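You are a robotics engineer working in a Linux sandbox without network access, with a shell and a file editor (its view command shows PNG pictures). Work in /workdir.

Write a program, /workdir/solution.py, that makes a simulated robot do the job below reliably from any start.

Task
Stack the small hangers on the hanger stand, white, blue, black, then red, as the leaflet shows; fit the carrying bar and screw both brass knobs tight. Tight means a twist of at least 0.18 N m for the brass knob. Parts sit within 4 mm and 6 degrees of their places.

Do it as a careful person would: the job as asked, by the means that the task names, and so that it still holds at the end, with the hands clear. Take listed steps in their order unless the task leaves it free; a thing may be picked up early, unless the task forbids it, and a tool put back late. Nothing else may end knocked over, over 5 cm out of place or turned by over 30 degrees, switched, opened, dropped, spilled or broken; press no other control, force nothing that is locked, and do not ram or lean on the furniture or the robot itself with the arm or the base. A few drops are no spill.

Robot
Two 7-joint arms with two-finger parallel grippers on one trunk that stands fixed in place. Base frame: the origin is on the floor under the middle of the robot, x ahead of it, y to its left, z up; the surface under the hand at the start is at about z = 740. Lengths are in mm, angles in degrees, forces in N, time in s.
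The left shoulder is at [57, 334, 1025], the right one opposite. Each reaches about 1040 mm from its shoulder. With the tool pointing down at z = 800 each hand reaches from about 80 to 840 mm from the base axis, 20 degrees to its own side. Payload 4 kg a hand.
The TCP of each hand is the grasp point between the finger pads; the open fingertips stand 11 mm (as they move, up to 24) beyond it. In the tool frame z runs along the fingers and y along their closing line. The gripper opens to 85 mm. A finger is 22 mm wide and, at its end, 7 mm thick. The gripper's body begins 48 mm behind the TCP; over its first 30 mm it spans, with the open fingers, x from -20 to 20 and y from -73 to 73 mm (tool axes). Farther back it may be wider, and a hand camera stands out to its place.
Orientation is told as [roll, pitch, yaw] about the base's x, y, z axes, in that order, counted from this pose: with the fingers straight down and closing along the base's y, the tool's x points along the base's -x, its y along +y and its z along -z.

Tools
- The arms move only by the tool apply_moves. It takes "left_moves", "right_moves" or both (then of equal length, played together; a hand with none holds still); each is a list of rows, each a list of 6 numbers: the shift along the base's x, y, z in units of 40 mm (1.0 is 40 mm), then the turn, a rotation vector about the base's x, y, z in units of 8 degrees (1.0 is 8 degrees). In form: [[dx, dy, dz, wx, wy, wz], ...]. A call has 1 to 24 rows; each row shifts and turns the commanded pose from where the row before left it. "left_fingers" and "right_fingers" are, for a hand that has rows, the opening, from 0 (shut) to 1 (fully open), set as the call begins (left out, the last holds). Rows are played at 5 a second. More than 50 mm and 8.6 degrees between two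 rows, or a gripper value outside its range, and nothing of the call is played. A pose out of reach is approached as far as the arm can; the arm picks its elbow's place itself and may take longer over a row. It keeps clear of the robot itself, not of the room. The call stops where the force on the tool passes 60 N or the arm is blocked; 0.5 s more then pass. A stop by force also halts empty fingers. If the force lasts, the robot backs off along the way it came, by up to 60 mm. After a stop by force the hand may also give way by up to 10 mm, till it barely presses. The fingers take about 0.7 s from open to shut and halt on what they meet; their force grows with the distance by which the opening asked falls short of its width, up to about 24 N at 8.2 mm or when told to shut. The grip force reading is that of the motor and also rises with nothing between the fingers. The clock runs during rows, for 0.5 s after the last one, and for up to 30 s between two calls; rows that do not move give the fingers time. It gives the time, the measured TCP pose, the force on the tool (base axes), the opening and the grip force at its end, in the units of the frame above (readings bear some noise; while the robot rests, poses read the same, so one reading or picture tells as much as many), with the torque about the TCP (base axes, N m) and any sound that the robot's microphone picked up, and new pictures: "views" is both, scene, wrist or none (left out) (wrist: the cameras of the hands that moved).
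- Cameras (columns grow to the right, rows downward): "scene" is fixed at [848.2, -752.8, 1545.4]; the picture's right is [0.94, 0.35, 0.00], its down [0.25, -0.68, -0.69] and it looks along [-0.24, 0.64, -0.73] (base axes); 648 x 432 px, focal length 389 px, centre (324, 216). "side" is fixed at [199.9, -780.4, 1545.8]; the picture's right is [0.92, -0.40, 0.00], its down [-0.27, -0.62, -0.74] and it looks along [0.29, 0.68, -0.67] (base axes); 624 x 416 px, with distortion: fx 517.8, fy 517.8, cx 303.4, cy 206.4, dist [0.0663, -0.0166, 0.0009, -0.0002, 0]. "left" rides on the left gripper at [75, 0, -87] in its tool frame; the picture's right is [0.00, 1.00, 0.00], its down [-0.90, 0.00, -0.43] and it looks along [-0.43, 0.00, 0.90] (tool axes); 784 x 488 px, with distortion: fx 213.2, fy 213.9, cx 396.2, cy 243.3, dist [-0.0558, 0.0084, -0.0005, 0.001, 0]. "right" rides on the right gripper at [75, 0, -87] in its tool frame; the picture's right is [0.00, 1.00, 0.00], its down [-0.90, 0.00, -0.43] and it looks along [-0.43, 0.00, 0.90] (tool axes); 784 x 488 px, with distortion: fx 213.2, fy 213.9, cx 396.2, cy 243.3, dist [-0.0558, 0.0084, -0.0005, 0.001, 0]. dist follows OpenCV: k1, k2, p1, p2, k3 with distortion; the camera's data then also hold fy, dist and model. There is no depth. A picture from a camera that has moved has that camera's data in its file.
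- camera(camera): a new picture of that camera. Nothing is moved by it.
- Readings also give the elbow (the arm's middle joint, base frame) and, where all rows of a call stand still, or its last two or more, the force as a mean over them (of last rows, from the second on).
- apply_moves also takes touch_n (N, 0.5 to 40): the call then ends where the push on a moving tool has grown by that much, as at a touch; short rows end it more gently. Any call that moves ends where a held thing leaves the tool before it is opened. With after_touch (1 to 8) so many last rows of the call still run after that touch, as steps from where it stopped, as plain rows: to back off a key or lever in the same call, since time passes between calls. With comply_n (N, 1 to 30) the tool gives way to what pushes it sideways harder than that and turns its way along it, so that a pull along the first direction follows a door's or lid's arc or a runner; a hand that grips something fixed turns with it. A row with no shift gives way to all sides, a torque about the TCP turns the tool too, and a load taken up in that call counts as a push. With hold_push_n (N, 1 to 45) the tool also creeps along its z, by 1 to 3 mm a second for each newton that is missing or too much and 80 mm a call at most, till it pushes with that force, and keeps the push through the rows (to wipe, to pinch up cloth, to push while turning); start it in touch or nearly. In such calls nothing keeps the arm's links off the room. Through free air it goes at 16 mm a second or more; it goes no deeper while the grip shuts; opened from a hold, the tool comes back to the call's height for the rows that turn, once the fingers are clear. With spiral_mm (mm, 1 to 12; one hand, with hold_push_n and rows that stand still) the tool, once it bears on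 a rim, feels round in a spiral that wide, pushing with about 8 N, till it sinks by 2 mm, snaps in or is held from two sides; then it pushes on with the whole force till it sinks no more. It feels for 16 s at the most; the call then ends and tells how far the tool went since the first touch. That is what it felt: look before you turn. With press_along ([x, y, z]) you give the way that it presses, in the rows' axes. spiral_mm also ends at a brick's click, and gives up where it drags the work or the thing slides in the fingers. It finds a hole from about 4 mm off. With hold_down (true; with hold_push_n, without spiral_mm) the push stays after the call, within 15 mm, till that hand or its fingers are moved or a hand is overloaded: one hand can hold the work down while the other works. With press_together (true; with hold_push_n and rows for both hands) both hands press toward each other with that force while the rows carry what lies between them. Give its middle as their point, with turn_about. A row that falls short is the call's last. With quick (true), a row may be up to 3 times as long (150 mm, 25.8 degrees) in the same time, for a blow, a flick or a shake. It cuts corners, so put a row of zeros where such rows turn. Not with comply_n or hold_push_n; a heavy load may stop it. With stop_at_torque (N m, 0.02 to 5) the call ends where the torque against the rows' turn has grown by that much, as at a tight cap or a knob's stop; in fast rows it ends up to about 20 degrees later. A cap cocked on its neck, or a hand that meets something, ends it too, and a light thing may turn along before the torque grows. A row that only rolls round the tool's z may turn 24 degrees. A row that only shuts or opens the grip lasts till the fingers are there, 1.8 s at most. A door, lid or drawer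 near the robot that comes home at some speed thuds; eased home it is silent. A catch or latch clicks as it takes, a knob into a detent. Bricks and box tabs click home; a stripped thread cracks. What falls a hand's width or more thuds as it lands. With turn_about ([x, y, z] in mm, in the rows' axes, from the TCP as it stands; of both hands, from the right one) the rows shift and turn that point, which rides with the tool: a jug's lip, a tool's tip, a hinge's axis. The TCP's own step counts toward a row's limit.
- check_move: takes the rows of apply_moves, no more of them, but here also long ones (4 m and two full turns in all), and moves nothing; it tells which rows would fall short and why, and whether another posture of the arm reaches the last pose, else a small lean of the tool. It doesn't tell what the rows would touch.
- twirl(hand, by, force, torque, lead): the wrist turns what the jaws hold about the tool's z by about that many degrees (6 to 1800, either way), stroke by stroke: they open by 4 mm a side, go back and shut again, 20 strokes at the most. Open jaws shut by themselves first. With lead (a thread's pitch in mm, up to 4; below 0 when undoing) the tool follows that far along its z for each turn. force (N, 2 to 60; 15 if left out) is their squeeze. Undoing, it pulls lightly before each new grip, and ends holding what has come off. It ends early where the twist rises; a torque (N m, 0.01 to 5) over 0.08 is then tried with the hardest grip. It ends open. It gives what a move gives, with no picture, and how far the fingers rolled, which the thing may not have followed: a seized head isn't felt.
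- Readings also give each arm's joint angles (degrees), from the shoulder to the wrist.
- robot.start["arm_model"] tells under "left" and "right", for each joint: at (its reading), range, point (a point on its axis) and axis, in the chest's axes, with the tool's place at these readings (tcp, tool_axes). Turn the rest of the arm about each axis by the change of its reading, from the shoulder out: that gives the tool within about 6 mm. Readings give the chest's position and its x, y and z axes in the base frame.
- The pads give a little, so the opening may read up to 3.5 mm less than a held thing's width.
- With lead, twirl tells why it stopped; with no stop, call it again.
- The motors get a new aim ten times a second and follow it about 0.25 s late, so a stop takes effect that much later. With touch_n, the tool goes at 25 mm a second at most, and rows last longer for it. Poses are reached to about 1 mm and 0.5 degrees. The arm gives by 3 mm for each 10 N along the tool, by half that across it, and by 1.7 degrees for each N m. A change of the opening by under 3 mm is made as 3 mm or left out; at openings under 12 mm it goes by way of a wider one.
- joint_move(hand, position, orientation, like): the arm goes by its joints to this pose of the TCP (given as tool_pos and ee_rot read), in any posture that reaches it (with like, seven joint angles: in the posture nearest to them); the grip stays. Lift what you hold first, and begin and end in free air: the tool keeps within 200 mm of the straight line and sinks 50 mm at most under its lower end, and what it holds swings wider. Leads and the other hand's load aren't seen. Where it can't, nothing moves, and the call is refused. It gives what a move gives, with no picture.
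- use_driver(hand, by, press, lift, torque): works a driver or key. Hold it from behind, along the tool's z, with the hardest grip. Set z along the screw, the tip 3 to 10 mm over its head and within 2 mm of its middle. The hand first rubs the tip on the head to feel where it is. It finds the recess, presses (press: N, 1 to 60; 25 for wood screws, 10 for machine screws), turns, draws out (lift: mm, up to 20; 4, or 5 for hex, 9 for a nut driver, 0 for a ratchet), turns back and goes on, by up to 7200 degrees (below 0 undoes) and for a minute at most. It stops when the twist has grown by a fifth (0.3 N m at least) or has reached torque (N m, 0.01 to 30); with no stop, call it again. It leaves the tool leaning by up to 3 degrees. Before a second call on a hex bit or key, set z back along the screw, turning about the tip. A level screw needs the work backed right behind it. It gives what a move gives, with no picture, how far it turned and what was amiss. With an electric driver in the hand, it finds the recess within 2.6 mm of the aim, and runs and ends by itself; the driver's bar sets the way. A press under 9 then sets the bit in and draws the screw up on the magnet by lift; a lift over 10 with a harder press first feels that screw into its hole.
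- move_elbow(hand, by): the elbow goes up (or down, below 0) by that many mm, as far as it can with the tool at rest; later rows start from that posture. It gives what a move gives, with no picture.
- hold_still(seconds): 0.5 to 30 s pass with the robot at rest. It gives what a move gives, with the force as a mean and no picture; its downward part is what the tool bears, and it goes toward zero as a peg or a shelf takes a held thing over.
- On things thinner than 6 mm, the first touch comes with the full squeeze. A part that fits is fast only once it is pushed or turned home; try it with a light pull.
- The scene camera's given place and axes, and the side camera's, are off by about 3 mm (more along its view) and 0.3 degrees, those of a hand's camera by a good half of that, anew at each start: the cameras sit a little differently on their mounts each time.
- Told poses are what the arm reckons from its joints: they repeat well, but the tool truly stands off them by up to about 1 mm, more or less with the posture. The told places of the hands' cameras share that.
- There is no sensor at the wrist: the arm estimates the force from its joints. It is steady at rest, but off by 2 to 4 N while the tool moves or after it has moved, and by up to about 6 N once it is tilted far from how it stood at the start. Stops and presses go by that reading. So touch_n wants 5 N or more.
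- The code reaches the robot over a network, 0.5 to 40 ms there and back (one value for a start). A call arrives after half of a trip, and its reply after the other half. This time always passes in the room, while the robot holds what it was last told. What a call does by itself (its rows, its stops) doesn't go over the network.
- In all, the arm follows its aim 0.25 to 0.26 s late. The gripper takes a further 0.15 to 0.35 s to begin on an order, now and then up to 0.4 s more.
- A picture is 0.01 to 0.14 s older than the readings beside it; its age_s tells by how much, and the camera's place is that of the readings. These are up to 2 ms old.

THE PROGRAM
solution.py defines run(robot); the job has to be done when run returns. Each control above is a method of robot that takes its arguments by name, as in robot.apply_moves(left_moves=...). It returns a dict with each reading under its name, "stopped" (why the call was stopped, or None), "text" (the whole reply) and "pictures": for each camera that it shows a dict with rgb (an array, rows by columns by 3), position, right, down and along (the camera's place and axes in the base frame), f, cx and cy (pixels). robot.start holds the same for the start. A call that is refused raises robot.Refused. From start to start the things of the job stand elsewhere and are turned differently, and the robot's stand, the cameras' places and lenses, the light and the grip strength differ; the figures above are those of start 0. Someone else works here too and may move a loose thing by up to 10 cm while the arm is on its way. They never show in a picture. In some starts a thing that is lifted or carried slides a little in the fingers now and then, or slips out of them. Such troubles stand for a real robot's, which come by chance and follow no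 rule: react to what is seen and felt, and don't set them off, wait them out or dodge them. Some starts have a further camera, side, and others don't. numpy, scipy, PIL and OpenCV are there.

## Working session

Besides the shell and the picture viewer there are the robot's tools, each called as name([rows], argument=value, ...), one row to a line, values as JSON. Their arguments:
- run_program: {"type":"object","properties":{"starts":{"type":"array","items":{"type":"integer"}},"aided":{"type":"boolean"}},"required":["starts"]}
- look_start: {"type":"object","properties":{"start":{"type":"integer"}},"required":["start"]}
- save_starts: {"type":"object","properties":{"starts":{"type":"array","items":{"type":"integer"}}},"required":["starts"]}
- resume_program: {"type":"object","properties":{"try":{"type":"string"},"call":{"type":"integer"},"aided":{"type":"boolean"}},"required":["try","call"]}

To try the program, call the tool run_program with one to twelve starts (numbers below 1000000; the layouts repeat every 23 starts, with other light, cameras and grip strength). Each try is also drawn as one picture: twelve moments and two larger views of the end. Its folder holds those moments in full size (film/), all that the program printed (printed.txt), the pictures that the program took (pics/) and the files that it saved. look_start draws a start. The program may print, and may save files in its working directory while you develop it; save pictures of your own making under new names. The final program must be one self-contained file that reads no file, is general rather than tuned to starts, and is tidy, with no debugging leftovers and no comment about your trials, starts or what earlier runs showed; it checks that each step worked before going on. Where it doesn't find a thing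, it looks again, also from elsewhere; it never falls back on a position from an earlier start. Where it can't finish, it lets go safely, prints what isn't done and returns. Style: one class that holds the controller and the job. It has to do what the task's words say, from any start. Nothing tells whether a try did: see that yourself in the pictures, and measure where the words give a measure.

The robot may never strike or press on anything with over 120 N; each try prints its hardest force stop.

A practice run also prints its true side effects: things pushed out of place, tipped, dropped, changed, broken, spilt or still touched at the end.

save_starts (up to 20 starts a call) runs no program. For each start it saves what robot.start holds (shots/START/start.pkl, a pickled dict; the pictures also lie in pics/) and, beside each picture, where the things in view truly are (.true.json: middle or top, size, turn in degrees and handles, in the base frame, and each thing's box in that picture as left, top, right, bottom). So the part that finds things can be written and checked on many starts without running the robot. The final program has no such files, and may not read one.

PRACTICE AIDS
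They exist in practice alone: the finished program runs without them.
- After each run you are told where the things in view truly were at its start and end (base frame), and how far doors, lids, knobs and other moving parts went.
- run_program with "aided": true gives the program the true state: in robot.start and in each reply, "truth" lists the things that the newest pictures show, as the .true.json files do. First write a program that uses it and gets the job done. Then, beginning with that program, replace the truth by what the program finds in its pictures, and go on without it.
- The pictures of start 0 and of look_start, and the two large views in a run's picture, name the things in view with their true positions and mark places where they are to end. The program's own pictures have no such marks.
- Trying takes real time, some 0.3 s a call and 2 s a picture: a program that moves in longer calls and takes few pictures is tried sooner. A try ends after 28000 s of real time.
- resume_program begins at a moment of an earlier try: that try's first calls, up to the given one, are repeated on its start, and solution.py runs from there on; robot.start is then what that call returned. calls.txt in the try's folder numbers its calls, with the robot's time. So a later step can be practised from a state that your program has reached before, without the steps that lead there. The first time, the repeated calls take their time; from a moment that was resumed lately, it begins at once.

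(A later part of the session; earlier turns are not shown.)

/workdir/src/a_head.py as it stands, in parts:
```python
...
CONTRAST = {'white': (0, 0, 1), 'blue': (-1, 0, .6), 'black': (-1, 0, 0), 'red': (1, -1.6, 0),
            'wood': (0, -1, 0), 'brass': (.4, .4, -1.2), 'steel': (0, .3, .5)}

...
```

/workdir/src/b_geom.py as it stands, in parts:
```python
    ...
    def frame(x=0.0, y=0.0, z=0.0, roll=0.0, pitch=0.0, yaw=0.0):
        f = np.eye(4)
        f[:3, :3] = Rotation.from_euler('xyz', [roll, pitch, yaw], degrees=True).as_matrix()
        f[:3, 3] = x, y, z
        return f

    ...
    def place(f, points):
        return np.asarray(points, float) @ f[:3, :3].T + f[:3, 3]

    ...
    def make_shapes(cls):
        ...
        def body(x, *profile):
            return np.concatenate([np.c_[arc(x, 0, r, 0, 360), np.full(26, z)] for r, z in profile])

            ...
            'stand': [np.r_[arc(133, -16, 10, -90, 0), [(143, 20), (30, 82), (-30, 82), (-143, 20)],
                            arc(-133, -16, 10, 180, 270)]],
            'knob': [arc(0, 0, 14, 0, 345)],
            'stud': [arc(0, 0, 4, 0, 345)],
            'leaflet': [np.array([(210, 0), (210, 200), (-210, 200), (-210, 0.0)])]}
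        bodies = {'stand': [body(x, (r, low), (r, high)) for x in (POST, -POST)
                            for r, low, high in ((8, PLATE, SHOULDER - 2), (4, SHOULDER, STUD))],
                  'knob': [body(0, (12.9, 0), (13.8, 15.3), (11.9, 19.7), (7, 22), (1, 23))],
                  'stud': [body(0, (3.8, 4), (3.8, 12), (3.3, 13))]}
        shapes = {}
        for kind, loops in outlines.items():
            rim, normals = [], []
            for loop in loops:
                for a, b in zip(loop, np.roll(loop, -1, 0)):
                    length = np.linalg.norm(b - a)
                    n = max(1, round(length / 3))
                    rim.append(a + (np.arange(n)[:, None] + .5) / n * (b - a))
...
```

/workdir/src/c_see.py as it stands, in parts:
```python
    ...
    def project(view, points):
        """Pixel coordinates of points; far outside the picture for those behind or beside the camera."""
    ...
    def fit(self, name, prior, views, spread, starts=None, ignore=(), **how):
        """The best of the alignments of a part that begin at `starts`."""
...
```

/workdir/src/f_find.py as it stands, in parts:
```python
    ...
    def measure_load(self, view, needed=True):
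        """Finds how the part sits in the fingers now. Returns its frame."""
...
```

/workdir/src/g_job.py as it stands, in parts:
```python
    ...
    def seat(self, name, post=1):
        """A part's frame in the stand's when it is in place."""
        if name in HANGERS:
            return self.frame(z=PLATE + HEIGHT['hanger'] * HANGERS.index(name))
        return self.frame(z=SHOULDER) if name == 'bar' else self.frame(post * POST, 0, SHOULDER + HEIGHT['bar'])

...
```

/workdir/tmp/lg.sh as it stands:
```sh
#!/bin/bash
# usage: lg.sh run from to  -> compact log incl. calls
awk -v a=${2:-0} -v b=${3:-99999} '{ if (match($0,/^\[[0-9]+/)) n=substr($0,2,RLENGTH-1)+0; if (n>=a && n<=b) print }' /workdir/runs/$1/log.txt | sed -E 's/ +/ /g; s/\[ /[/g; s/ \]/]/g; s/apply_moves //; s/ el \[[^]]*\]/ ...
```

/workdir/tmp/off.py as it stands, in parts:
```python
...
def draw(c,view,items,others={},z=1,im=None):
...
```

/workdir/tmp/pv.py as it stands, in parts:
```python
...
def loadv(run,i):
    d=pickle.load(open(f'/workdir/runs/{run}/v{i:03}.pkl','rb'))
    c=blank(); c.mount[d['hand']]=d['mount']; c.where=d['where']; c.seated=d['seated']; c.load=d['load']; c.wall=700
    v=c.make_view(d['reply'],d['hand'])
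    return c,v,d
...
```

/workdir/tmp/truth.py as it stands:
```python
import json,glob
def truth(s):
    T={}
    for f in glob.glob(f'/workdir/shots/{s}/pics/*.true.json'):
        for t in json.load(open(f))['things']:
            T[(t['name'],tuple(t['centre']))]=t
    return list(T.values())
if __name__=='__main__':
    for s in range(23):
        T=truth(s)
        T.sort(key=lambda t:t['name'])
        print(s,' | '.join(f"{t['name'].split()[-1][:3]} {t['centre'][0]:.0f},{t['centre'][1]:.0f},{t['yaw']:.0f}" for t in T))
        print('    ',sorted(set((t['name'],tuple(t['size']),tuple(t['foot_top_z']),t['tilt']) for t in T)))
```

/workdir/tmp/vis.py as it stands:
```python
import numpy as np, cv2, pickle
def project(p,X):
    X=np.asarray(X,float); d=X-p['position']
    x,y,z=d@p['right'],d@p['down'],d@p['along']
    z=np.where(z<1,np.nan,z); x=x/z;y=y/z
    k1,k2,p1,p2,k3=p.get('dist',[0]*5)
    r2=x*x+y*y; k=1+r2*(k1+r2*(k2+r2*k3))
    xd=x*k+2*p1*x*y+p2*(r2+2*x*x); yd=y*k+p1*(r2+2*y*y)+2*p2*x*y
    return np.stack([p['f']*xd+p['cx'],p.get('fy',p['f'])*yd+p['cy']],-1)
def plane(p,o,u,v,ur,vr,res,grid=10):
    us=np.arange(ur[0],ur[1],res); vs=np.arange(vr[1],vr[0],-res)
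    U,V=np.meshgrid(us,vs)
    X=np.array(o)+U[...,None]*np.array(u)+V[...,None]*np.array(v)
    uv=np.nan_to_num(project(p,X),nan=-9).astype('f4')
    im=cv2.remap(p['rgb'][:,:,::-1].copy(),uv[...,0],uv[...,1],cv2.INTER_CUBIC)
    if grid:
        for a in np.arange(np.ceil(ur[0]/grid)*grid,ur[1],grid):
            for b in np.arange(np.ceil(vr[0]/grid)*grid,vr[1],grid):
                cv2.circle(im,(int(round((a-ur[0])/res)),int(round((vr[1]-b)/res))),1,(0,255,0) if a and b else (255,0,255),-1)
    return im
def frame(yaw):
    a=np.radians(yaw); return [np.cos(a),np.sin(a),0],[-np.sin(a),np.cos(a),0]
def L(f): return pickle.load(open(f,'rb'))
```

```bash
cd /workdir; cat tmp/pv.py; cat tmp/off.py | head -60; W=210 tmp/lg.sh 020_start2 0 200 | grep 'fit' | cut -c1-170 | head -12
```

```text
# usage: pv.py run id [id..] [--crop] : overlays of pickled views
exec(open('/workdir/tmp/off.py').read())
import pickle
def loadv(run,i):
    d=pickle.load(open(f'/workdir/runs/{run}/v{i:03}.pkl','rb'))
    c=blank(); c.mount[d['hand']]=d['mount']; c.where=d['where']; c.seated=d['seated']; c.load=d['load']; c.wall=700
    v=c.make_view(d['reply'],d['hand'])
    return c,v,d
if __name__=='__main__':
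    run=sys.argv[1]; ims=[]
    for i in sys.argv[2:]:
        c,v,d=loadv(run,int(i))
        im=d['reply']['pictures'][d['hand']]['rgb'][:,:,::-1].copy()
        ims.append(im)
    n=len(ims); 
    if n%2: ims.append(ims[0]*0)
    cv2.imwrite('/workdir/tmp/a.png',np.vstack([np.hstack(ims[i:i+2]) for i in range(0,len(ims),2)]))
import sys,time; sys.path.insert(0,'/workdir/tmp')
from vis import L
from truth import truth
import glob
exec(''.join(open(f).read() for f in sorted(glob.glob('/workdir/src/[a-y]_*.py'))))
np.set_printoptions(precision=2,suppress=True,linewidth=170)
def blank():
    c=Caddy.__new__(Caddy); c.shapes=c.make_shapes()
    m=np.eye(4); a=np.arcsin(.430); m[:3]=np.c_[[0,1,0],[-np.cos(a),0,-np.sin(a)],[-np.sin(a),0,np.cos(a)],[75.1,0,-87.5]]
    c.mount={'left':m.copy(),'right':m.copy()}; return c
def true_frames(T):
    F={}
    H=sorted([t for t in T if t['name']=='small hanger'],key=lambda t:(t['centre'][1]>0,t['centre'][0]))
    for t,n in zip(H,('white','red','black','blue')): F[n]=Caddy.frame(*t['centre'][:2],740,yaw=t['yaw'])@Caddy.frame(0,-60.5)
    K=list(KNOBS)
    for t in T:
        f=Caddy.frame(*t['centre'][:2],740,yaw=t['yaw'])
        if t['name']=='hanger stand': F['stand']=f@Caddy.frame(0,-28)
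        if t['name']=='carrying bar': F['bar']=f
        if t['name']=='brass knob' and K: F[K.pop(0)]=f
    return F
def asreply(p,h='right'):
    return {'pictures':{h:p},h+'_tool_pos':p['tool'][0],h+'_ee_rot':p['tool'][1],h+'_finger_gap':p['tool'][2]}
def draw(c,view,items,others={},z=1,im=None):
    if im is None:
        im=np.uint8(np.clip(view['rgb']*[170,130,90],0,255))[:,:,::-1].copy(); im[view['free']==0,0]+=60
        im=cv2.resize(im,None,fx=z,fy=z,interpolation=cv2.INTER_CUBIC)
    for n,f in items.items():
        p,nr,co=c.visible_edges(n,f,view,{k:v for k,v in others.items() if k!=n})
        if not len(p): continue
        uv=c.project(view,c.place(f,p)); o,w=c.edge_offsets(view,uv,nr,co,1.5)
        for q,a,b in zip(uv,o,w):
            cv2.circle(im,tuple(np.int32((q+.5)*z)),0 if z<2 else 1,(0,255,0) if b>.5 and abs(a)<1 else (0,0,255),-1)
    return im
def cal(c,s):
    R=[L(f) for f in (f'/workdir/shots/{s}/start.pkl',f'/workdir/runs/012_start{s}/v1.pkl',f'/workdir/runs/012_start{s}/v2.pkl')]
    for h in HANDS: c.calibrate(h,R)
    return R
def pose(f): return np.r_[f[:3,3],Rotation.from_matrix(f[:3,:3]).as_euler('xyz',degrees=True)]
[2 t261] fit measure_load first knob [1] [609.3 -121.5 876.5 0.1 0.2 -90.1] d [0.1 -0.1 0.2 0. -0.1 0.] n49 sh0.77 err [0.2 -0.6 -0.5] 0.0 tilt 0
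[2 t261] fit find_stud stud [1] [610.1 -81.5 848. 0. 0. -90.1] d [0.2 1.1 0. 0. 0. 0.] n24 sh0.84 err [0.1 0.5 0.]
[9 t272] fit measure_load first knob [2] [608.6 -122.1 876.2 -0.1 -0.4 -89.9] d [0.1 -0. -0.2 0. -0.1 0.] n50 sh0.78 err [-0.4 -1. -0.8] 0.0 tilt 0
[9 t272] fit find_stud stud [2] [610.1 -81.5 848. 0. 0. -90.1] d [0.3 1. 0. 0. 0. -0.] n24 sh0.83 err [0.1 0.5 0.]
[16 t282] fit measure_load first knob [3] [609.3 -121.1 876.4 0.1 0. -90.3] d [0.1 -0. -0.1 -0. -0.1 0.] n51 sh0.80 err [0.3 -1.1 -0.6] 0.0 tilt 0
[16 t282] fit find_stud stud [3] [610.1 -81.4 848. 0. 0. -90.1] d [0.2 1.1 0. 0. 0. 0.] n24 sh0.84 err [0.1 0.6 0.]
[23 t293] fit measure_load first knob [4] [608.9 -121.2 876.2 -0.2 -0.1 -90.] d [0.1 -0. 0. -0. -0.1 0.] n48 sh0.74 err [-0.1 -1.1 -0.8] 0.0 tilt 2
[23 t293] fit find_stud stud [4] [610.2 -81.3 848. 0. 0. -90.1] d [0.1 1.1 0. 0. 0. 0.] n25 sh0.86 err [0.2 0.7 0.]
[29 t302] fit measure_load first knob [5] [608.4 -121. 875.6 -0.1 -0.3 -89.8] d [0.1 -0. 0.1 0. -0.1 0.] n52 sh0.82 err [-0.6 -1. -1.4] 0.0 tilt 0
[29 t302] fit find_stud stud [5] [609.1 -82.2 848. 0. 0. -90.1] d [0.9 0. 0. 0. 0. 0.] n26 sh0.88 err [0.1 0.8 0.]
[36 t313] fit measure_load first knob [6] [608.8 -122.3 876.9 0.1 0. -90.1] d [0.2 0.1 0.7 -0. -0.1 -0.] n50 sh0.80 err [-0.2 -1.3 -0.1] 0.0 tilt 0
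[36 t313] fit find_stud stud [6] [609.4 -82.1 848. 0. 0. -90.1] d [0.9 0.3 0. 0. 0. 0.] n26 sh0.88 err [0.4 0.9 0.]
```

```bash
cd /workdir; cat > tmp/k1.py <<'E'
import sys; A=sys.argv; __name__='x'
exec(open('/workdir/tmp/pv.py').read())
ims=[]
for run,i in [a.split(':') for a in A[1:]]:
    c,v,d=loadv(run,int(i)); name,held=d['load']
    f=c.measure_load(v)
    st=c.where['stand']; goal=min((st@c.seat(name,p) for p in (1,-1)),key=lambda g:np.linalg.norm(g[:2,3]-f[:2,3]))
    g,n,sh=c.fit('stud',goal,[v],(5,5,.3,.01,.01,.01),[c.frame(x,y)@goal for x in (0,-3,3) for y in (0,-3,3)],tuple(c.where))
    z=7; uv=c.project(v,c.place(f,(0,0,11))).astype(int); x0,y0=uv[0]-45,uv[1]-100
    raw=cv2.resize(d['reply']['pictures'][d['hand']]['rgb'][:,:,::-1].copy(),None,fx=z,fy=z,interpolation=cv2.INTER_CUBIC)
    im=draw(c,v,{name:f,'stud':g},{},z,raw)
    ims.append(im[y0*z:(y0+135)*z,x0*z:(x0+90)*z])
cv2.imwrite('/workdir/tmp/a.png',np.hstack(ims))
E
python3 tmp/k1.py 020_start2:1 020_start2:6
```

```text
(no output)
```

View /workdir/tmp/a.png

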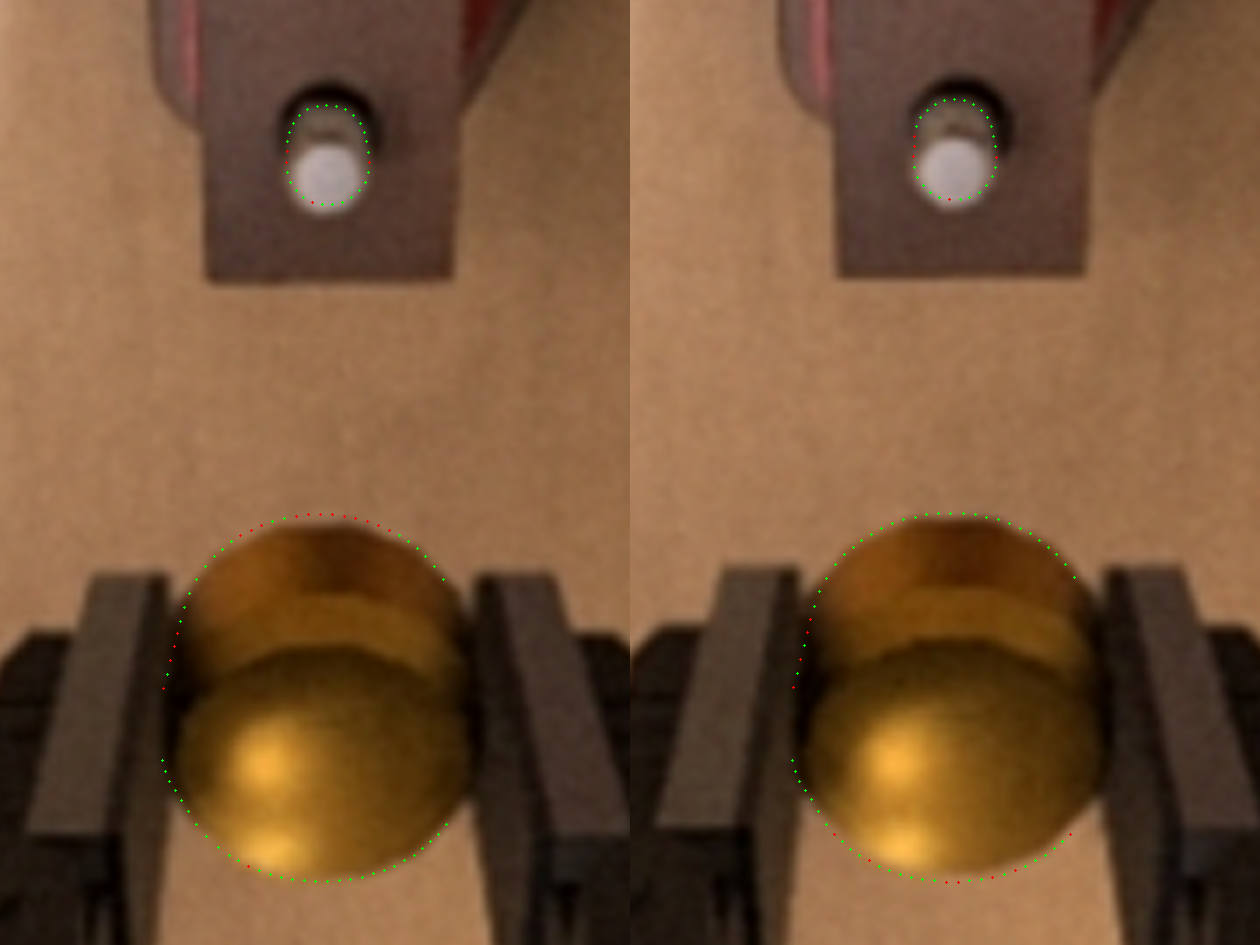

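```bash
cd /workdir; grep -h "fit find_stud" runs/01[4-7]*/log.txt /dev/null -H | sed -E 's/ +/ /g' | cut -c1-170; cat > tmp/k1.py <<'E'
import sys; A=sys.argv; __name__='x'
exec(open('/workdir/tmp/pv.py').read())
ims=[]
for run,i in [a.split(':') for a in A[1:]]:
    c,v,d=loadv(run,int(i)); name,held=d['load']
    f=c.measure_load(v)
    st=c.where['stand']; goal=min((st@c.seat(name,p) for p in (1,-1)),key=lambda g:np.linalg.norm(g[:2,3]-f[:2,3]))
    S=[c.frame(x,y)@goal for x in (0,-3,3) for y in (0,-3,3)]
    g0,n,sh=c.fit('stud',goal,[v],(5,5,.3,.01,.01,.01),S,tuple(c.where))
    a=np.radians(np.arange(0,360,15)); out=[]
    for r in (3.3,3.7,4.0):
        c.shapes['stud']['bodies']=[np.c_[r*np.cos(a),r*np.sin(a),0*a+13]]
        g,n,sh=c.fit('stud',goal,[v],(5,5,.3,.01,.01,.01),S,tuple(c.where),radii=(3,2,1.5,1.5,1,1))
        out.append(f"r{r} {((g-g0)[:3,3]@v['tool'][:3,:3])[:2]} n{n:.0f} {sh:.2f}")
    print(run,i,*out)
    z=7; uv=c.project(v,c.place(g,(0,0,11))).astype(int); x0,y0=uv[0]-20,uv[1]-20
    raw=cv2.resize(d['reply']['pictures'][d['hand']]['rgb'][:,:,::-1].copy(),None,fx=z,fy=z,interpolation=cv2.INTER_CUBIC)
    im=draw(c,v,{'stud':g},{},z,raw)
    ims.append(im[y0*z:(y0+40)*z,x0*z:(x0+40)*z])
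cv2.imwrite('/workdir/tmp/a.png',np.hstack(ims))
E
python3 tmp/k1.py 020_start2:1 $(grep -H "fit find_stud" runs/017_start[39]/log.txt | sed -E 's#runs/([^/]*)/.*stud \[([0-9]+)\].*#\1:\2#')
```

```text
runs/015_start9/log.txt:[137 t245] fit find_stud stud [47] [551.7 178. 848. -0. 0. 76.7] d [-1. -0.5 0. -0. 0. -0. ] n26 sh0.89 err [-0.1 -0.9 0. ]
runs/017_start2/log.txt:[135 t259] fit find_stud stud [46] [610.3 -81.5 848. 0. 0. -90.1] d [0.3 1.2 0. 0. 0. 0. ] n26 sh0.88 err [0.3 0.5 0. ]
runs/017_start3/log.txt:[223 t420] fit find_stud stud [71] [577.3 9.2 848. 0. -0. -85.6] d [-1.2 0.8 -0. 0. -0. -0. ] n28 sh0.95 err [-0.4 0.2 -0. ]
runs/017_start9/log.txt:[139 t258] fit find_stud stud [46] [559.5 -66. 848. 0. 0. 61.7] d [-1. -1.3 0. 0. 0. 0. ] n27 sh0.93 err [-0.8 -1.1 0. ]
runs/017_start9/log.txt:[165 t486] fit find_stud stud [50] [551.5 177.7 848. 0. 0. 76.7] d [-1.6 -0.2 0. 0. 0. -0. ] n27 sh0.94 err [ 0.8 -1.2 0. ]
020_start2 1 r3.3 [-1.06 -0.05] n24 1.00 r3.7 [ 2.08 -0.23] n18 0.73 r4.0 [ 1.79 -0.38] n15 0.61
017_start3 71 r3.3 [-0.38 -0.14] n24 0.99 r3.7 [ 1.85 -0.12] n17 0.71 r4.0 [ 1.15 -0.44] n18 0.75
017_start9 46 r3.3 [-0.49 -0.57] n16 0.65 r3.7 [-0.08 -0.2 ] n15 0.64 r4.0 [0.55 0.1 ] n19 0.78
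017_start9 50 r3.3 [ 2.96 -0.  ] n15 0.62 r3.7 [-0.06 -0.12] n16 0.68 r4.0 [0.22 0.12] n18 0.74
```

View /workdir/tmp/a.png

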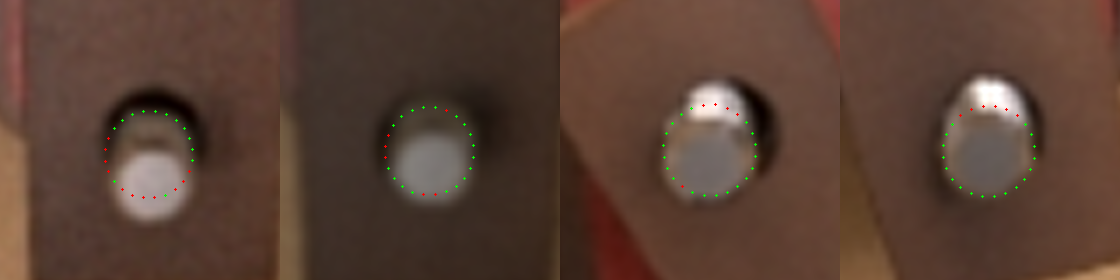

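```bash
cd /workdir; python3 - <<'E'
s=open('tmp/k1.py').read()
s=s.replace("for r in (3.3,3.7,4.0):","for r,mix in ((3.0,(0,.3,.5)),(3.2,(-1,0,.8)),(2.8,(-1,0,.8)),(3.0,(-1,0,.8))):\n        CONTRAST['steel']=mix")
s=s.replace("    S=[","    CONTRAST['steel']=(0,.3,.5); S=[")
open('tmp/k1.py','w').write(s)
E
python3 tmp/k1.py 020_start2:1 020_start2:6 015_start9:47 $(grep -H "fit find_stud" runs/017_start[39]/log.txt | sed -E 's#runs/([^/]*)/.*stud \[([0-9]+)\].*#\1:\2#')
```

```text
020_start2 1 r3.0 [-1.02 -0.13] n24 0.99 r3.2 [-1.03 -0.02] n24 0.99 r2.8 [-0.83 -0.12] n23 0.96 r3.0 [-1.03 -0.1 ] n24 1.00
020_start2 6 r3.0 [-0.95 -0.14] n23 0.97 r3.2 [-0.98 -0.12] n24 1.00 r2.8 [-0.72 -0.16] n22 0.93 r3.0 [-0.93 -0.08] n24 1.00
015_start9 47 r3.0 [3.38 0.44] n14 0.57 r3.2 [-0.35  0.25] n17 0.72 r2.8 [-0.69  0.44] n20 0.83 r3.0 [-0.53  0.39] n19 0.81
017_start3 71 r3.0 [-0.46 -0.22] n23 0.97 r3.2 [-0.39 -0.18] n24 1.00 r2.8 [-0.41 -0.32] n23 0.97 r3.0 [-0.47 -0.3 ] n24 0.99
017_start9 46 r3.0 [2.84 0.85] n14 0.59 r3.2 [-0.67 -0.24] n18 0.75 r2.8 [-0.92  0.13] n21 0.88 r3.0 [-1.1   0.09] n22 0.92
017_start9 50 r3.0 [3.3  0.11] n14 0.60 r3.2 [-0.43 -0.33] n18 0.73 r2.8 [-0.77  0.12] n20 0.85 r3.0 [-0.71  0.32] n19 0.80
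```

View /workdir/tmp/a.png

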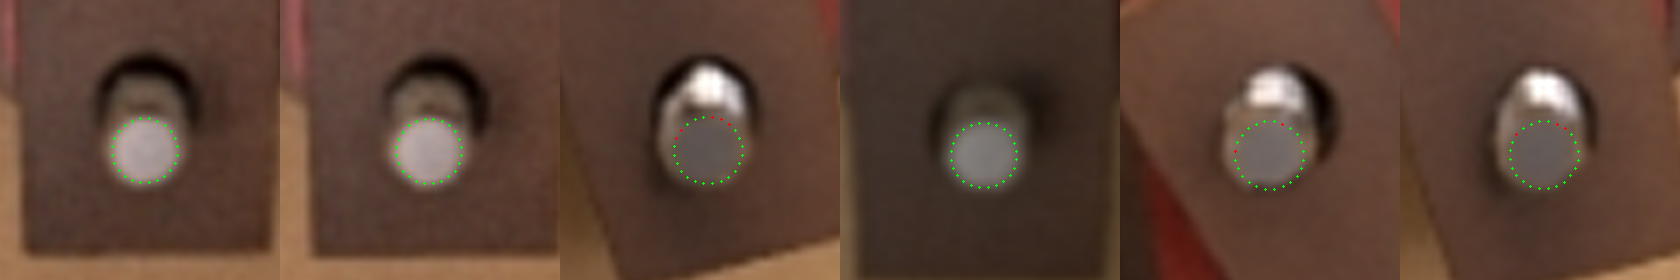

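```bash
cd /workdir; python3 - <<'E'
import re
def sub(f,a,b):
    s=open(f).read(); assert s.count(a)==1,(f,a,s.count(a)); open(f,'w').write(s.replace(a,b))
sub('src/a_head.py',"'steel': (0, .3, .5)","'steel': (-1, 0, .8)")
sub('src/b_geom.py',"'stud': [body(0, (3.8, 4), (3.8, 12), (3.3, 13))]","'stud': [body(0, (3, 13))]")
E
cat > tmp/sub.py <<'E'
def sub(f,a,b):
    f='/workdir/'+f; s=open(f).read(); assert s.count(a)==1,(f,a,s.count(a)); open(f,'w').write(s.replace(a,b))
def method(f,name,new):
    import re
    f='/workdir/'+f; s=open(f).read()
    m=re.search(r'^(    @\w+\n)?    def %s\(.*?(?=^    def |^    @|^    # ---|\Z)'%name,s,re.S|re.M); assert m,name
    tail=m.end()==len(s)
    open(f,'w').write(s[:m.start()]+(new.strip('\n')+('\n' if tail else '\n\n') if new.strip() else '')+s[m.end():])
E
grep -H -E "fit measure_load bar|PICK bar" runs/01[4-7]*/log.txt | sed -E 's/ +/ /g; s#runs/##; s#/log.txt##; s/fit measure_load//' | cut -c1-170
```

```text
014_start9:[115 t196] PICK bar left [-33. 0. 27.8 0. -20. 0. ]
014_start9:[127 t217]  bar [38] [767. 71.8 784.1 -0.3 0.2 -76.4] d [ 0.2 -0.1 -1.2 -0.1 0.3 0. ] n200 sh0.96 err [ 0. -0.2 -0.9] -0.4 tilt 0
014_start9:[129 t220]  bar [39] [646.2 59.5 932.3 0.2 0. -87.6] d [ 0.5 -0.1 -0. -0. 0. -0. ] n135 sh0.62 err [ 0.2 -0.5 -1.7] 0.4 tilt 1
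014_start9:[131 t223]  bar [40] [555.2 57.5 874.5 -0.2 0.2 -88.5] d [-0.3 0. 0.5 -0.1 0.2 -0.1] n150 sh0.72 err [ 0.2 -0.5 -1.5] -0.5 tilt 0
014_start9:[137 t230]  bar [41] [555.9 57.7 845.7 0. 0.2 -88. ] d [-0.2 0.1 0. 0. 0.2 0. ] n151 sh0.73 err [-0.1 -0.3 -1.3] 0.0 tilt 1
014_start9:[139 t232]  bar [42] [556. 55.9 834.3 -0.3 0.2 -87.9] d [ 1.1 -0.1 -0.5 -0. -0.2 0.1] n170 sh0.78 err [ 0. -1.1 -1.7] 0.1 tilt 0
015_start2:[99 t185] PICK bar left [-29.1 -2. 29.2 5. -10. -0. ]
015_start2:[109 t205]  bar [38] [756.2 62.1 782.4 4.7 0.4 -88.6] d [-0.6 -0.4 -2.6 -0.3 0.4 -1.3] n127 sh0.77 err [ 0.7 1.1 -2.6] -0.6 tilt 0
015_start3:[144 t260] PICK bar left [ 7.9 4.1 32. -10. 20. -0. ]
015_start3:[152 t273]  bar [50] [811.1 132. 786.1 -8.9 8.1 90.1] d [ 2.2 0.3 -0.7 0.5 8.3 -2.2] n50 sh0.34 err [0.2 1.8 0.9] 0.1 tilt 0
015_start9:[102 t187] PICK bar left [-33. 0. 27.8 0. -20. 0. ]
015_start9:[112 t206]  bar [38] [768.9 71.3 784. -0.2 0.2 -76.5] d [ 0.6 -0.1 -0.9 -0.1 0. -0.1] n208 sh0.96 err [-0. 0.3 -2. ] 0.5 tilt 0
015_start9:[114 t209]  bar [39] [645.6 59.9 933.4 0.2 -0.3 -87.8] d [ 0. -0.1 0.1 -0. -0. -0. ] n147 sh0.68 err [-0.4 -0.1 -1.6] 0.2 tilt 1
015_start9:[116 t212]  bar [40] [556.1 57.1 873.5 -0. 0.2 -88.3] d [ 0.1 0.1 0.5 -0. 0.3 -0.1] n158 sh0.73 err [ 0.1 0.1 -0.5] -0.3 tilt 0
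015_start9:[120 t218]  bar [41] [555.5 57.2 844.5 0. -1.1 -87.8] d [-0.1 -0.1 -1.4 0.1 -0.9 0.2] n160 sh0.73 err [ 0.5 0.3 -2.5] 0.2 tilt 1
015_start9:[122 t220]  bar [42] [555.2 57. 835.5 0. 0.4 -88.3] d [ 0.1 0.1 0.8 0. 0.7 -0.1] n171 sh0.79 err [ 0.2 -0.1 -1.5] -0.3 tilt 0
017_start1:[125 t240] PICK bar left [ 8. 2. 30. -5. 20. 0.]
017_start1:[135 t260]  bar [43] [770.8 51.4 785.7 -0.1 -1. 89.1] d [-0.7 0.1 0.6 0.1 -0.9 0.1] n110 sh0.82 err [-0.2 -0.7 0.7] 0.1 tilt 0
017_start1:[137 t266]  bar [44] [426.8 -92. 937. -2.4 -0.8 179.3] d [ 0.2 -0.6 -0.9 -2.3 -1. 1.3] n83 sh0.70 err [-0.1 -0.3 2. ] -0.7 tilt 4
017_start1:[139 t270]  bar [45] [549.7 -6.7 872.8 -0.2 0.1 178. ] d [ 0. -0.1 -0.3 -0.2 0.2 -0. ] n78 sh0.66 err [-0.4 0.3 1.8] -0.0 tilt 2
017_start1:[143 t275]  bar [46] [549.9 -6.5 844.7 -0.2 -0.3 177.4] d [-0.4 -0.1 0.3 -0.1 -0.4 -0. ] n68 sh0.56 err [-0.1 0.5 2.7] -0.6 tilt 2
017_start1:[145 t278]  bar [47] [550.4 -5.8 837.6 -0.4 -1.7 177.6] d [ 0.3 -0. -0.4 -0.3 -1.6 0.1] n55 sh0.46 err [0.5 0.1 1.6] -0.4 tilt 1
017_start1:[148 t283]  bar [48] [425. -91.6 937.6 -0.3 0.5 177.5] d [ 0.3 0.1 -0.5 -0.3 0.4 0.1] n85 sh0.72 err [-0. 0.4 1.6] -0.5 tilt 2
017_start1:[150 t288]  bar [49] [550.6 -6.9 873. 0. 0. 177.8] d [-0.2 0. -0.5 -0.2 0.1 0. ] n74 sh0.63 err [-0.4 0.1 1. ] -0.2 tilt 1
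017_start1:[154 t293]  bar [50] [549.3 -6.2 845.6 -0. -0. 177.2] d [ 0.3 -0.2 0.5 -0.1 -0.1 -0. ] n73 sh0.62 err [-0.7 0.8 1.6] -0.8 tilt 1
017_start1:[156 t296]  bar [51] [549.7 -6. 837.4 -0.4 -1.4 177.6] d [ 0.3 -0.2 0.5 -0.1 -1.3 0.1] n74 sh0.62 err [-0.1 0.9 1.4] -0.4 tilt 1
017_start2:[99 t192] PICK bar left [-29.1 -2. 29.2 5. -10. -0. ]
017_start2:[109 t213]  bar [38] [765. 69.2 783.2 -0.9 0.5 -89.2] d [ 3.8 -0.5 -1.4 -0.8 0.4 -0.4] n154 sh0.95 err [ 0.1 0.2 -1.8] -0.2 tilt 0
017_start2:[111 t216]  bar [39] [700.1 39.4 937. 0. -0.5 -90.7] d [-0. -0. -0.5 -0.1 -0.2 0. ] n143 sh0.87 err [ 0.1 0.5 -3. ] -0.7 tilt 1
017_start2:[113 t219]  bar [40] [609.1 40.2 874. -0.1 0.7 -89.5] d [ 0.2 -0. 0.5 -0.2 0.7 0. ] n116 sh0.71 err [ 0.1 0.1 -2. ] -0.5 tilt 1
017_start2:[117 t225]  bar [41] [610.4 40.7 845.7 0.2 0.2 -89.9] d [ 0. -0. 0.3 0.2 0.1 0.1] n99 sh0.62 err [-0.7 -0.3 -1.3] 0.1 tilt 1
017_start2:[119 t228]  bar [42] [609.6 41.1 834.4 0.6 0.2 -89.8] d [-0.2 0.2 -0.5 0.5 -0. 0.2] n85 sh0.52 err [-0.5 0.1 -1.6] 0.2 tilt 1
017_start3:[114 t218] PICK bar left [ -7.9 -4.1 32. 10. -20. -0. ]
017_start3:[118 t228] PICK bar left [ -7.9 -4.1 32. 10. -20. -0. ]
017_start3:[126 t240]  bar [43] [810. 124.9 781.3 -0.8 0.5 -89.7] d [15. 0.2 -2.5 -0.5 0.2 0.4] n181 sh0.80 err [ 0.1 -6.2 -2.7] 0.3 tilt 0
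017_start3:[129 t248]  bar [44] [481.7 128.5 938.9 0.6 -0.5 91.6] d [-4.8 -0.3 0.7 0.4 -0.3 -0.1] n178 sh0.84 err [-0.2 0.5 -2.2] -0.4 tilt 1
017_start3:[131 t252]  bar [45] [570.1 136.3 872.5 1.3 -0.6 91.9] d [ 0. 0.7 -1.2 1.1 -0.6 -0.2] n154 sh0.71 err [-0.7 1.2 -3.5] -0.1 tilt 0
017_start3:[135 t258]  bar [46] [570.6 135.6 845.3 0.3 5.4 92.1] d [-1.1 0.1 -1.5 -0.1 5.5 0.7] n141 sh0.65 err [-0.4 0.2 -3.7] 0.1 tilt 6
017_start3:[138 t263]  bar [47] [483.1 70.9 939. 0.2 3.5 92.8] d [-0.8 -0.2 -0. 0.1 3.4 0.8] n168 sh0.78 err [-0.9 1.2 -2. ] -0.2 tilt 3
017_start3:[140 t267]  bar [48] [567.5 141.6 871.9 -0. -0. 94.4] d [ 9.8 0.6 -1.6 -0. 0.1 -0. ] n154 sh0.67 err [-1.5 10.5 -4.1] -0.6 tilt 1
017_start3:[144 t273]  bar [49] [567.9 131.5 857.6 0.1 0.3 94.6] d [ 0.1 0.1 -0.1 0.1 0.3 0.1] n157 sh0.68 err [-2. 10.5 -4.4] -0.4 tilt 0
017_start3:[147 t277]  bar [50] [478.2 132. 898. -0.3 0.3 94.4] d [ 4.9 -0.2 0.2 -0.5 0.6 0.2] n177 sh0.73 err [-1.8 16. -4. ] 0.4 tilt 1
017_start3:[149 t281]  bar [51] [568.2 126.1 872.5 0.5 -0.6 94.3] d [-4.9 0.2 -0.3 0.4 -0.5 -0.2] n153 sh0.67 err [-1.7 10.1 -3.5] 0.3 tilt 1
017_start3:[153 t286]  bar [52] [568. 130.6 857.7 -0.1 0.3 94.8] d [-0.1 0. 0. 0. 0.3 0.1] n159 sh0.69 err [-2. 10.6 -4.3] -0.2 tilt 0
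017_start3:[156 t292]  bar [53] [477.7 126.4 898.4 0.3 0.2 94.8] d [-0.4 -0.3 0.6 -0.1 0.3 0.2] n175 sh0.76 err [-1.3 10.5 -2.6] -0.2 tilt 1
017_start3:[158 t296]  bar [54] [568.8 131.2 872.1 -0.1 -0.2 93.9] d [ 0.3 0.3 -0.6 0.2 -0.2 -0.1] n154 sh0.67 err [-2.2 10.2 -3.9] -0.1 tilt 1
017_start3:[162 t301]  bar [55] [568.1 130.2 857.6 0.3 0.4 94.4] d [ 0. 0.1 0. 0.1 -0.1 0. ] n155 sh0.68 err [-1.9 10.2 -4.4] 0.4 tilt 0
017_start3:[166 t310]  bar [56] [530.9 -80.9 785.8 0.3 -0.6 3.8] d [-9.4 -0.2 0.7 0.5 -0.6 -0.2] n172 sh0.79 err [ 0.9 0.1 -3.2] -0.2 tilt 1
017_start3:[190 t358] PICK bar left [ 4.1 0. 27.1 0. 10. 0. ]
017_start3:[198 t374]  bar [63] [ 538.8 -80.1 782.9 -0.2 0.1 -175.8] d [-0.8 -0. -1.5 -0.2 0.1 0. ] n114 sh0.85 err [-0.2 -0.1 -2.1] 0.2 tilt 0
017_start3:[200 t379]  bar [64] [653.6 197.3 937.7 -0. 0.7 94.7] d [ 0.3 0.1 -0.3 -0.2 0.5 0. ] n99 sh0.74 err [-0.4 0.3 -2.3] -0.3 tilt 0
017_start3:[202 t383]  bar [65] [567.6 129.3 873.1 -0.3 0.3 94.2] d [-0.1 -0. -0.2 -0. 0.1 -0. ] n88 sh0.66 err [-0.4 0.3 -2.9] 0.2 tilt 1
017_start3:[206 t388]  bar [66] [567.3 130.3 845.5 -0.4 0.1 94.7] d [ 0.2 0. 0.3 -0.2 -0.1 0. ] n77 sh0.57 err [-0.7 0.3 -2.5] -0.3 tilt 1
017_start3:[208 t391]  bar [67] [567.6 129.8 835.2 0. -0.5 94.3] d [ 0.4 0. 0.4 -0.1 -0.3 0. ] n67 sh0.50 err [-0.4 -0.3 -1.8] 0.3 tilt 1
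017_start9:[105 t197] PICK bar left [-33. 0. 27.8 0. -20. 0. ]
017_start9:[115 t216]  bar [38] [767.6 71.1 783.5 0.1 0.4 -76.4] d [ 0.6 -0. -1.3 -0. 0.7 0.1] n196 sh0.95 err [-0.4 0. -1.5] -0.4 tilt 0
017_start9:[117 t220]  bar [39] [645.5 60. 938. -0.1 -0.2 -87.8] d [-0.4 -0.1 -0.1 -0.2 -0.1 -0. ] n148 sh0.71 err [-0.5 -0. -2. ] 0.2 tilt 0
017_start9:[119 t223]  bar [40] [555.9 57.5 873.3 -0. 0.5 -88.3] d [0.6 0. 0. 0. 0.1 0. ] n152 sh0.73 err [-0.1 -0.6 -1.7] -0.3 tilt 0
017_start9:[123 t229]  bar [41] [555.3 57.9 845.9 -0.1 0.5 -88.4] d [-0.5 0. 0.5 -0.3 0.3 -0.1] n159 sh0.77 err [ 0.3 -0.2 -1.1] -0.4 tilt 0
017_start9:[125 t232]  bar [42] [555. 58. 834.3 -0. 0.1 -88.3] d [-0.1 -0.1 -0.5 0.1 -0.1 0.1] n161 sh0.78 err [-0. 0. -1.7] -0.3 tilt 0
```

```bash
cd /workdir; cat > tmp/k2.py <<'E'
import sys; A=sys.argv; __name__='x'
exec(open('/workdir/tmp/pv.py').read())
ims=[]
for run,i in [a.split(':') for a in A[1:]]:
    c,v,d=loadv(run,int(i)); name,held=d['load']
    f=c.measure_load(v,False)
    raw=cv2.resize(d['reply']['pictures'][d['hand']]['rgb'][:,:,::-1].copy(),None,fx=2,fy=2,interpolation=cv2.INTER_CUBIC)
    im=draw(c,v,{name:f},{},2,raw)
    ims.append(im[:800,600:1000])
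cv2.imwrite('/workdir/tmp/a.png',np.hstack(ims))
E
python3 tmp/k2.py 017_start3:43 017_start3:48 017_start1:45 017_start2:40
```

```text
(no output)
```

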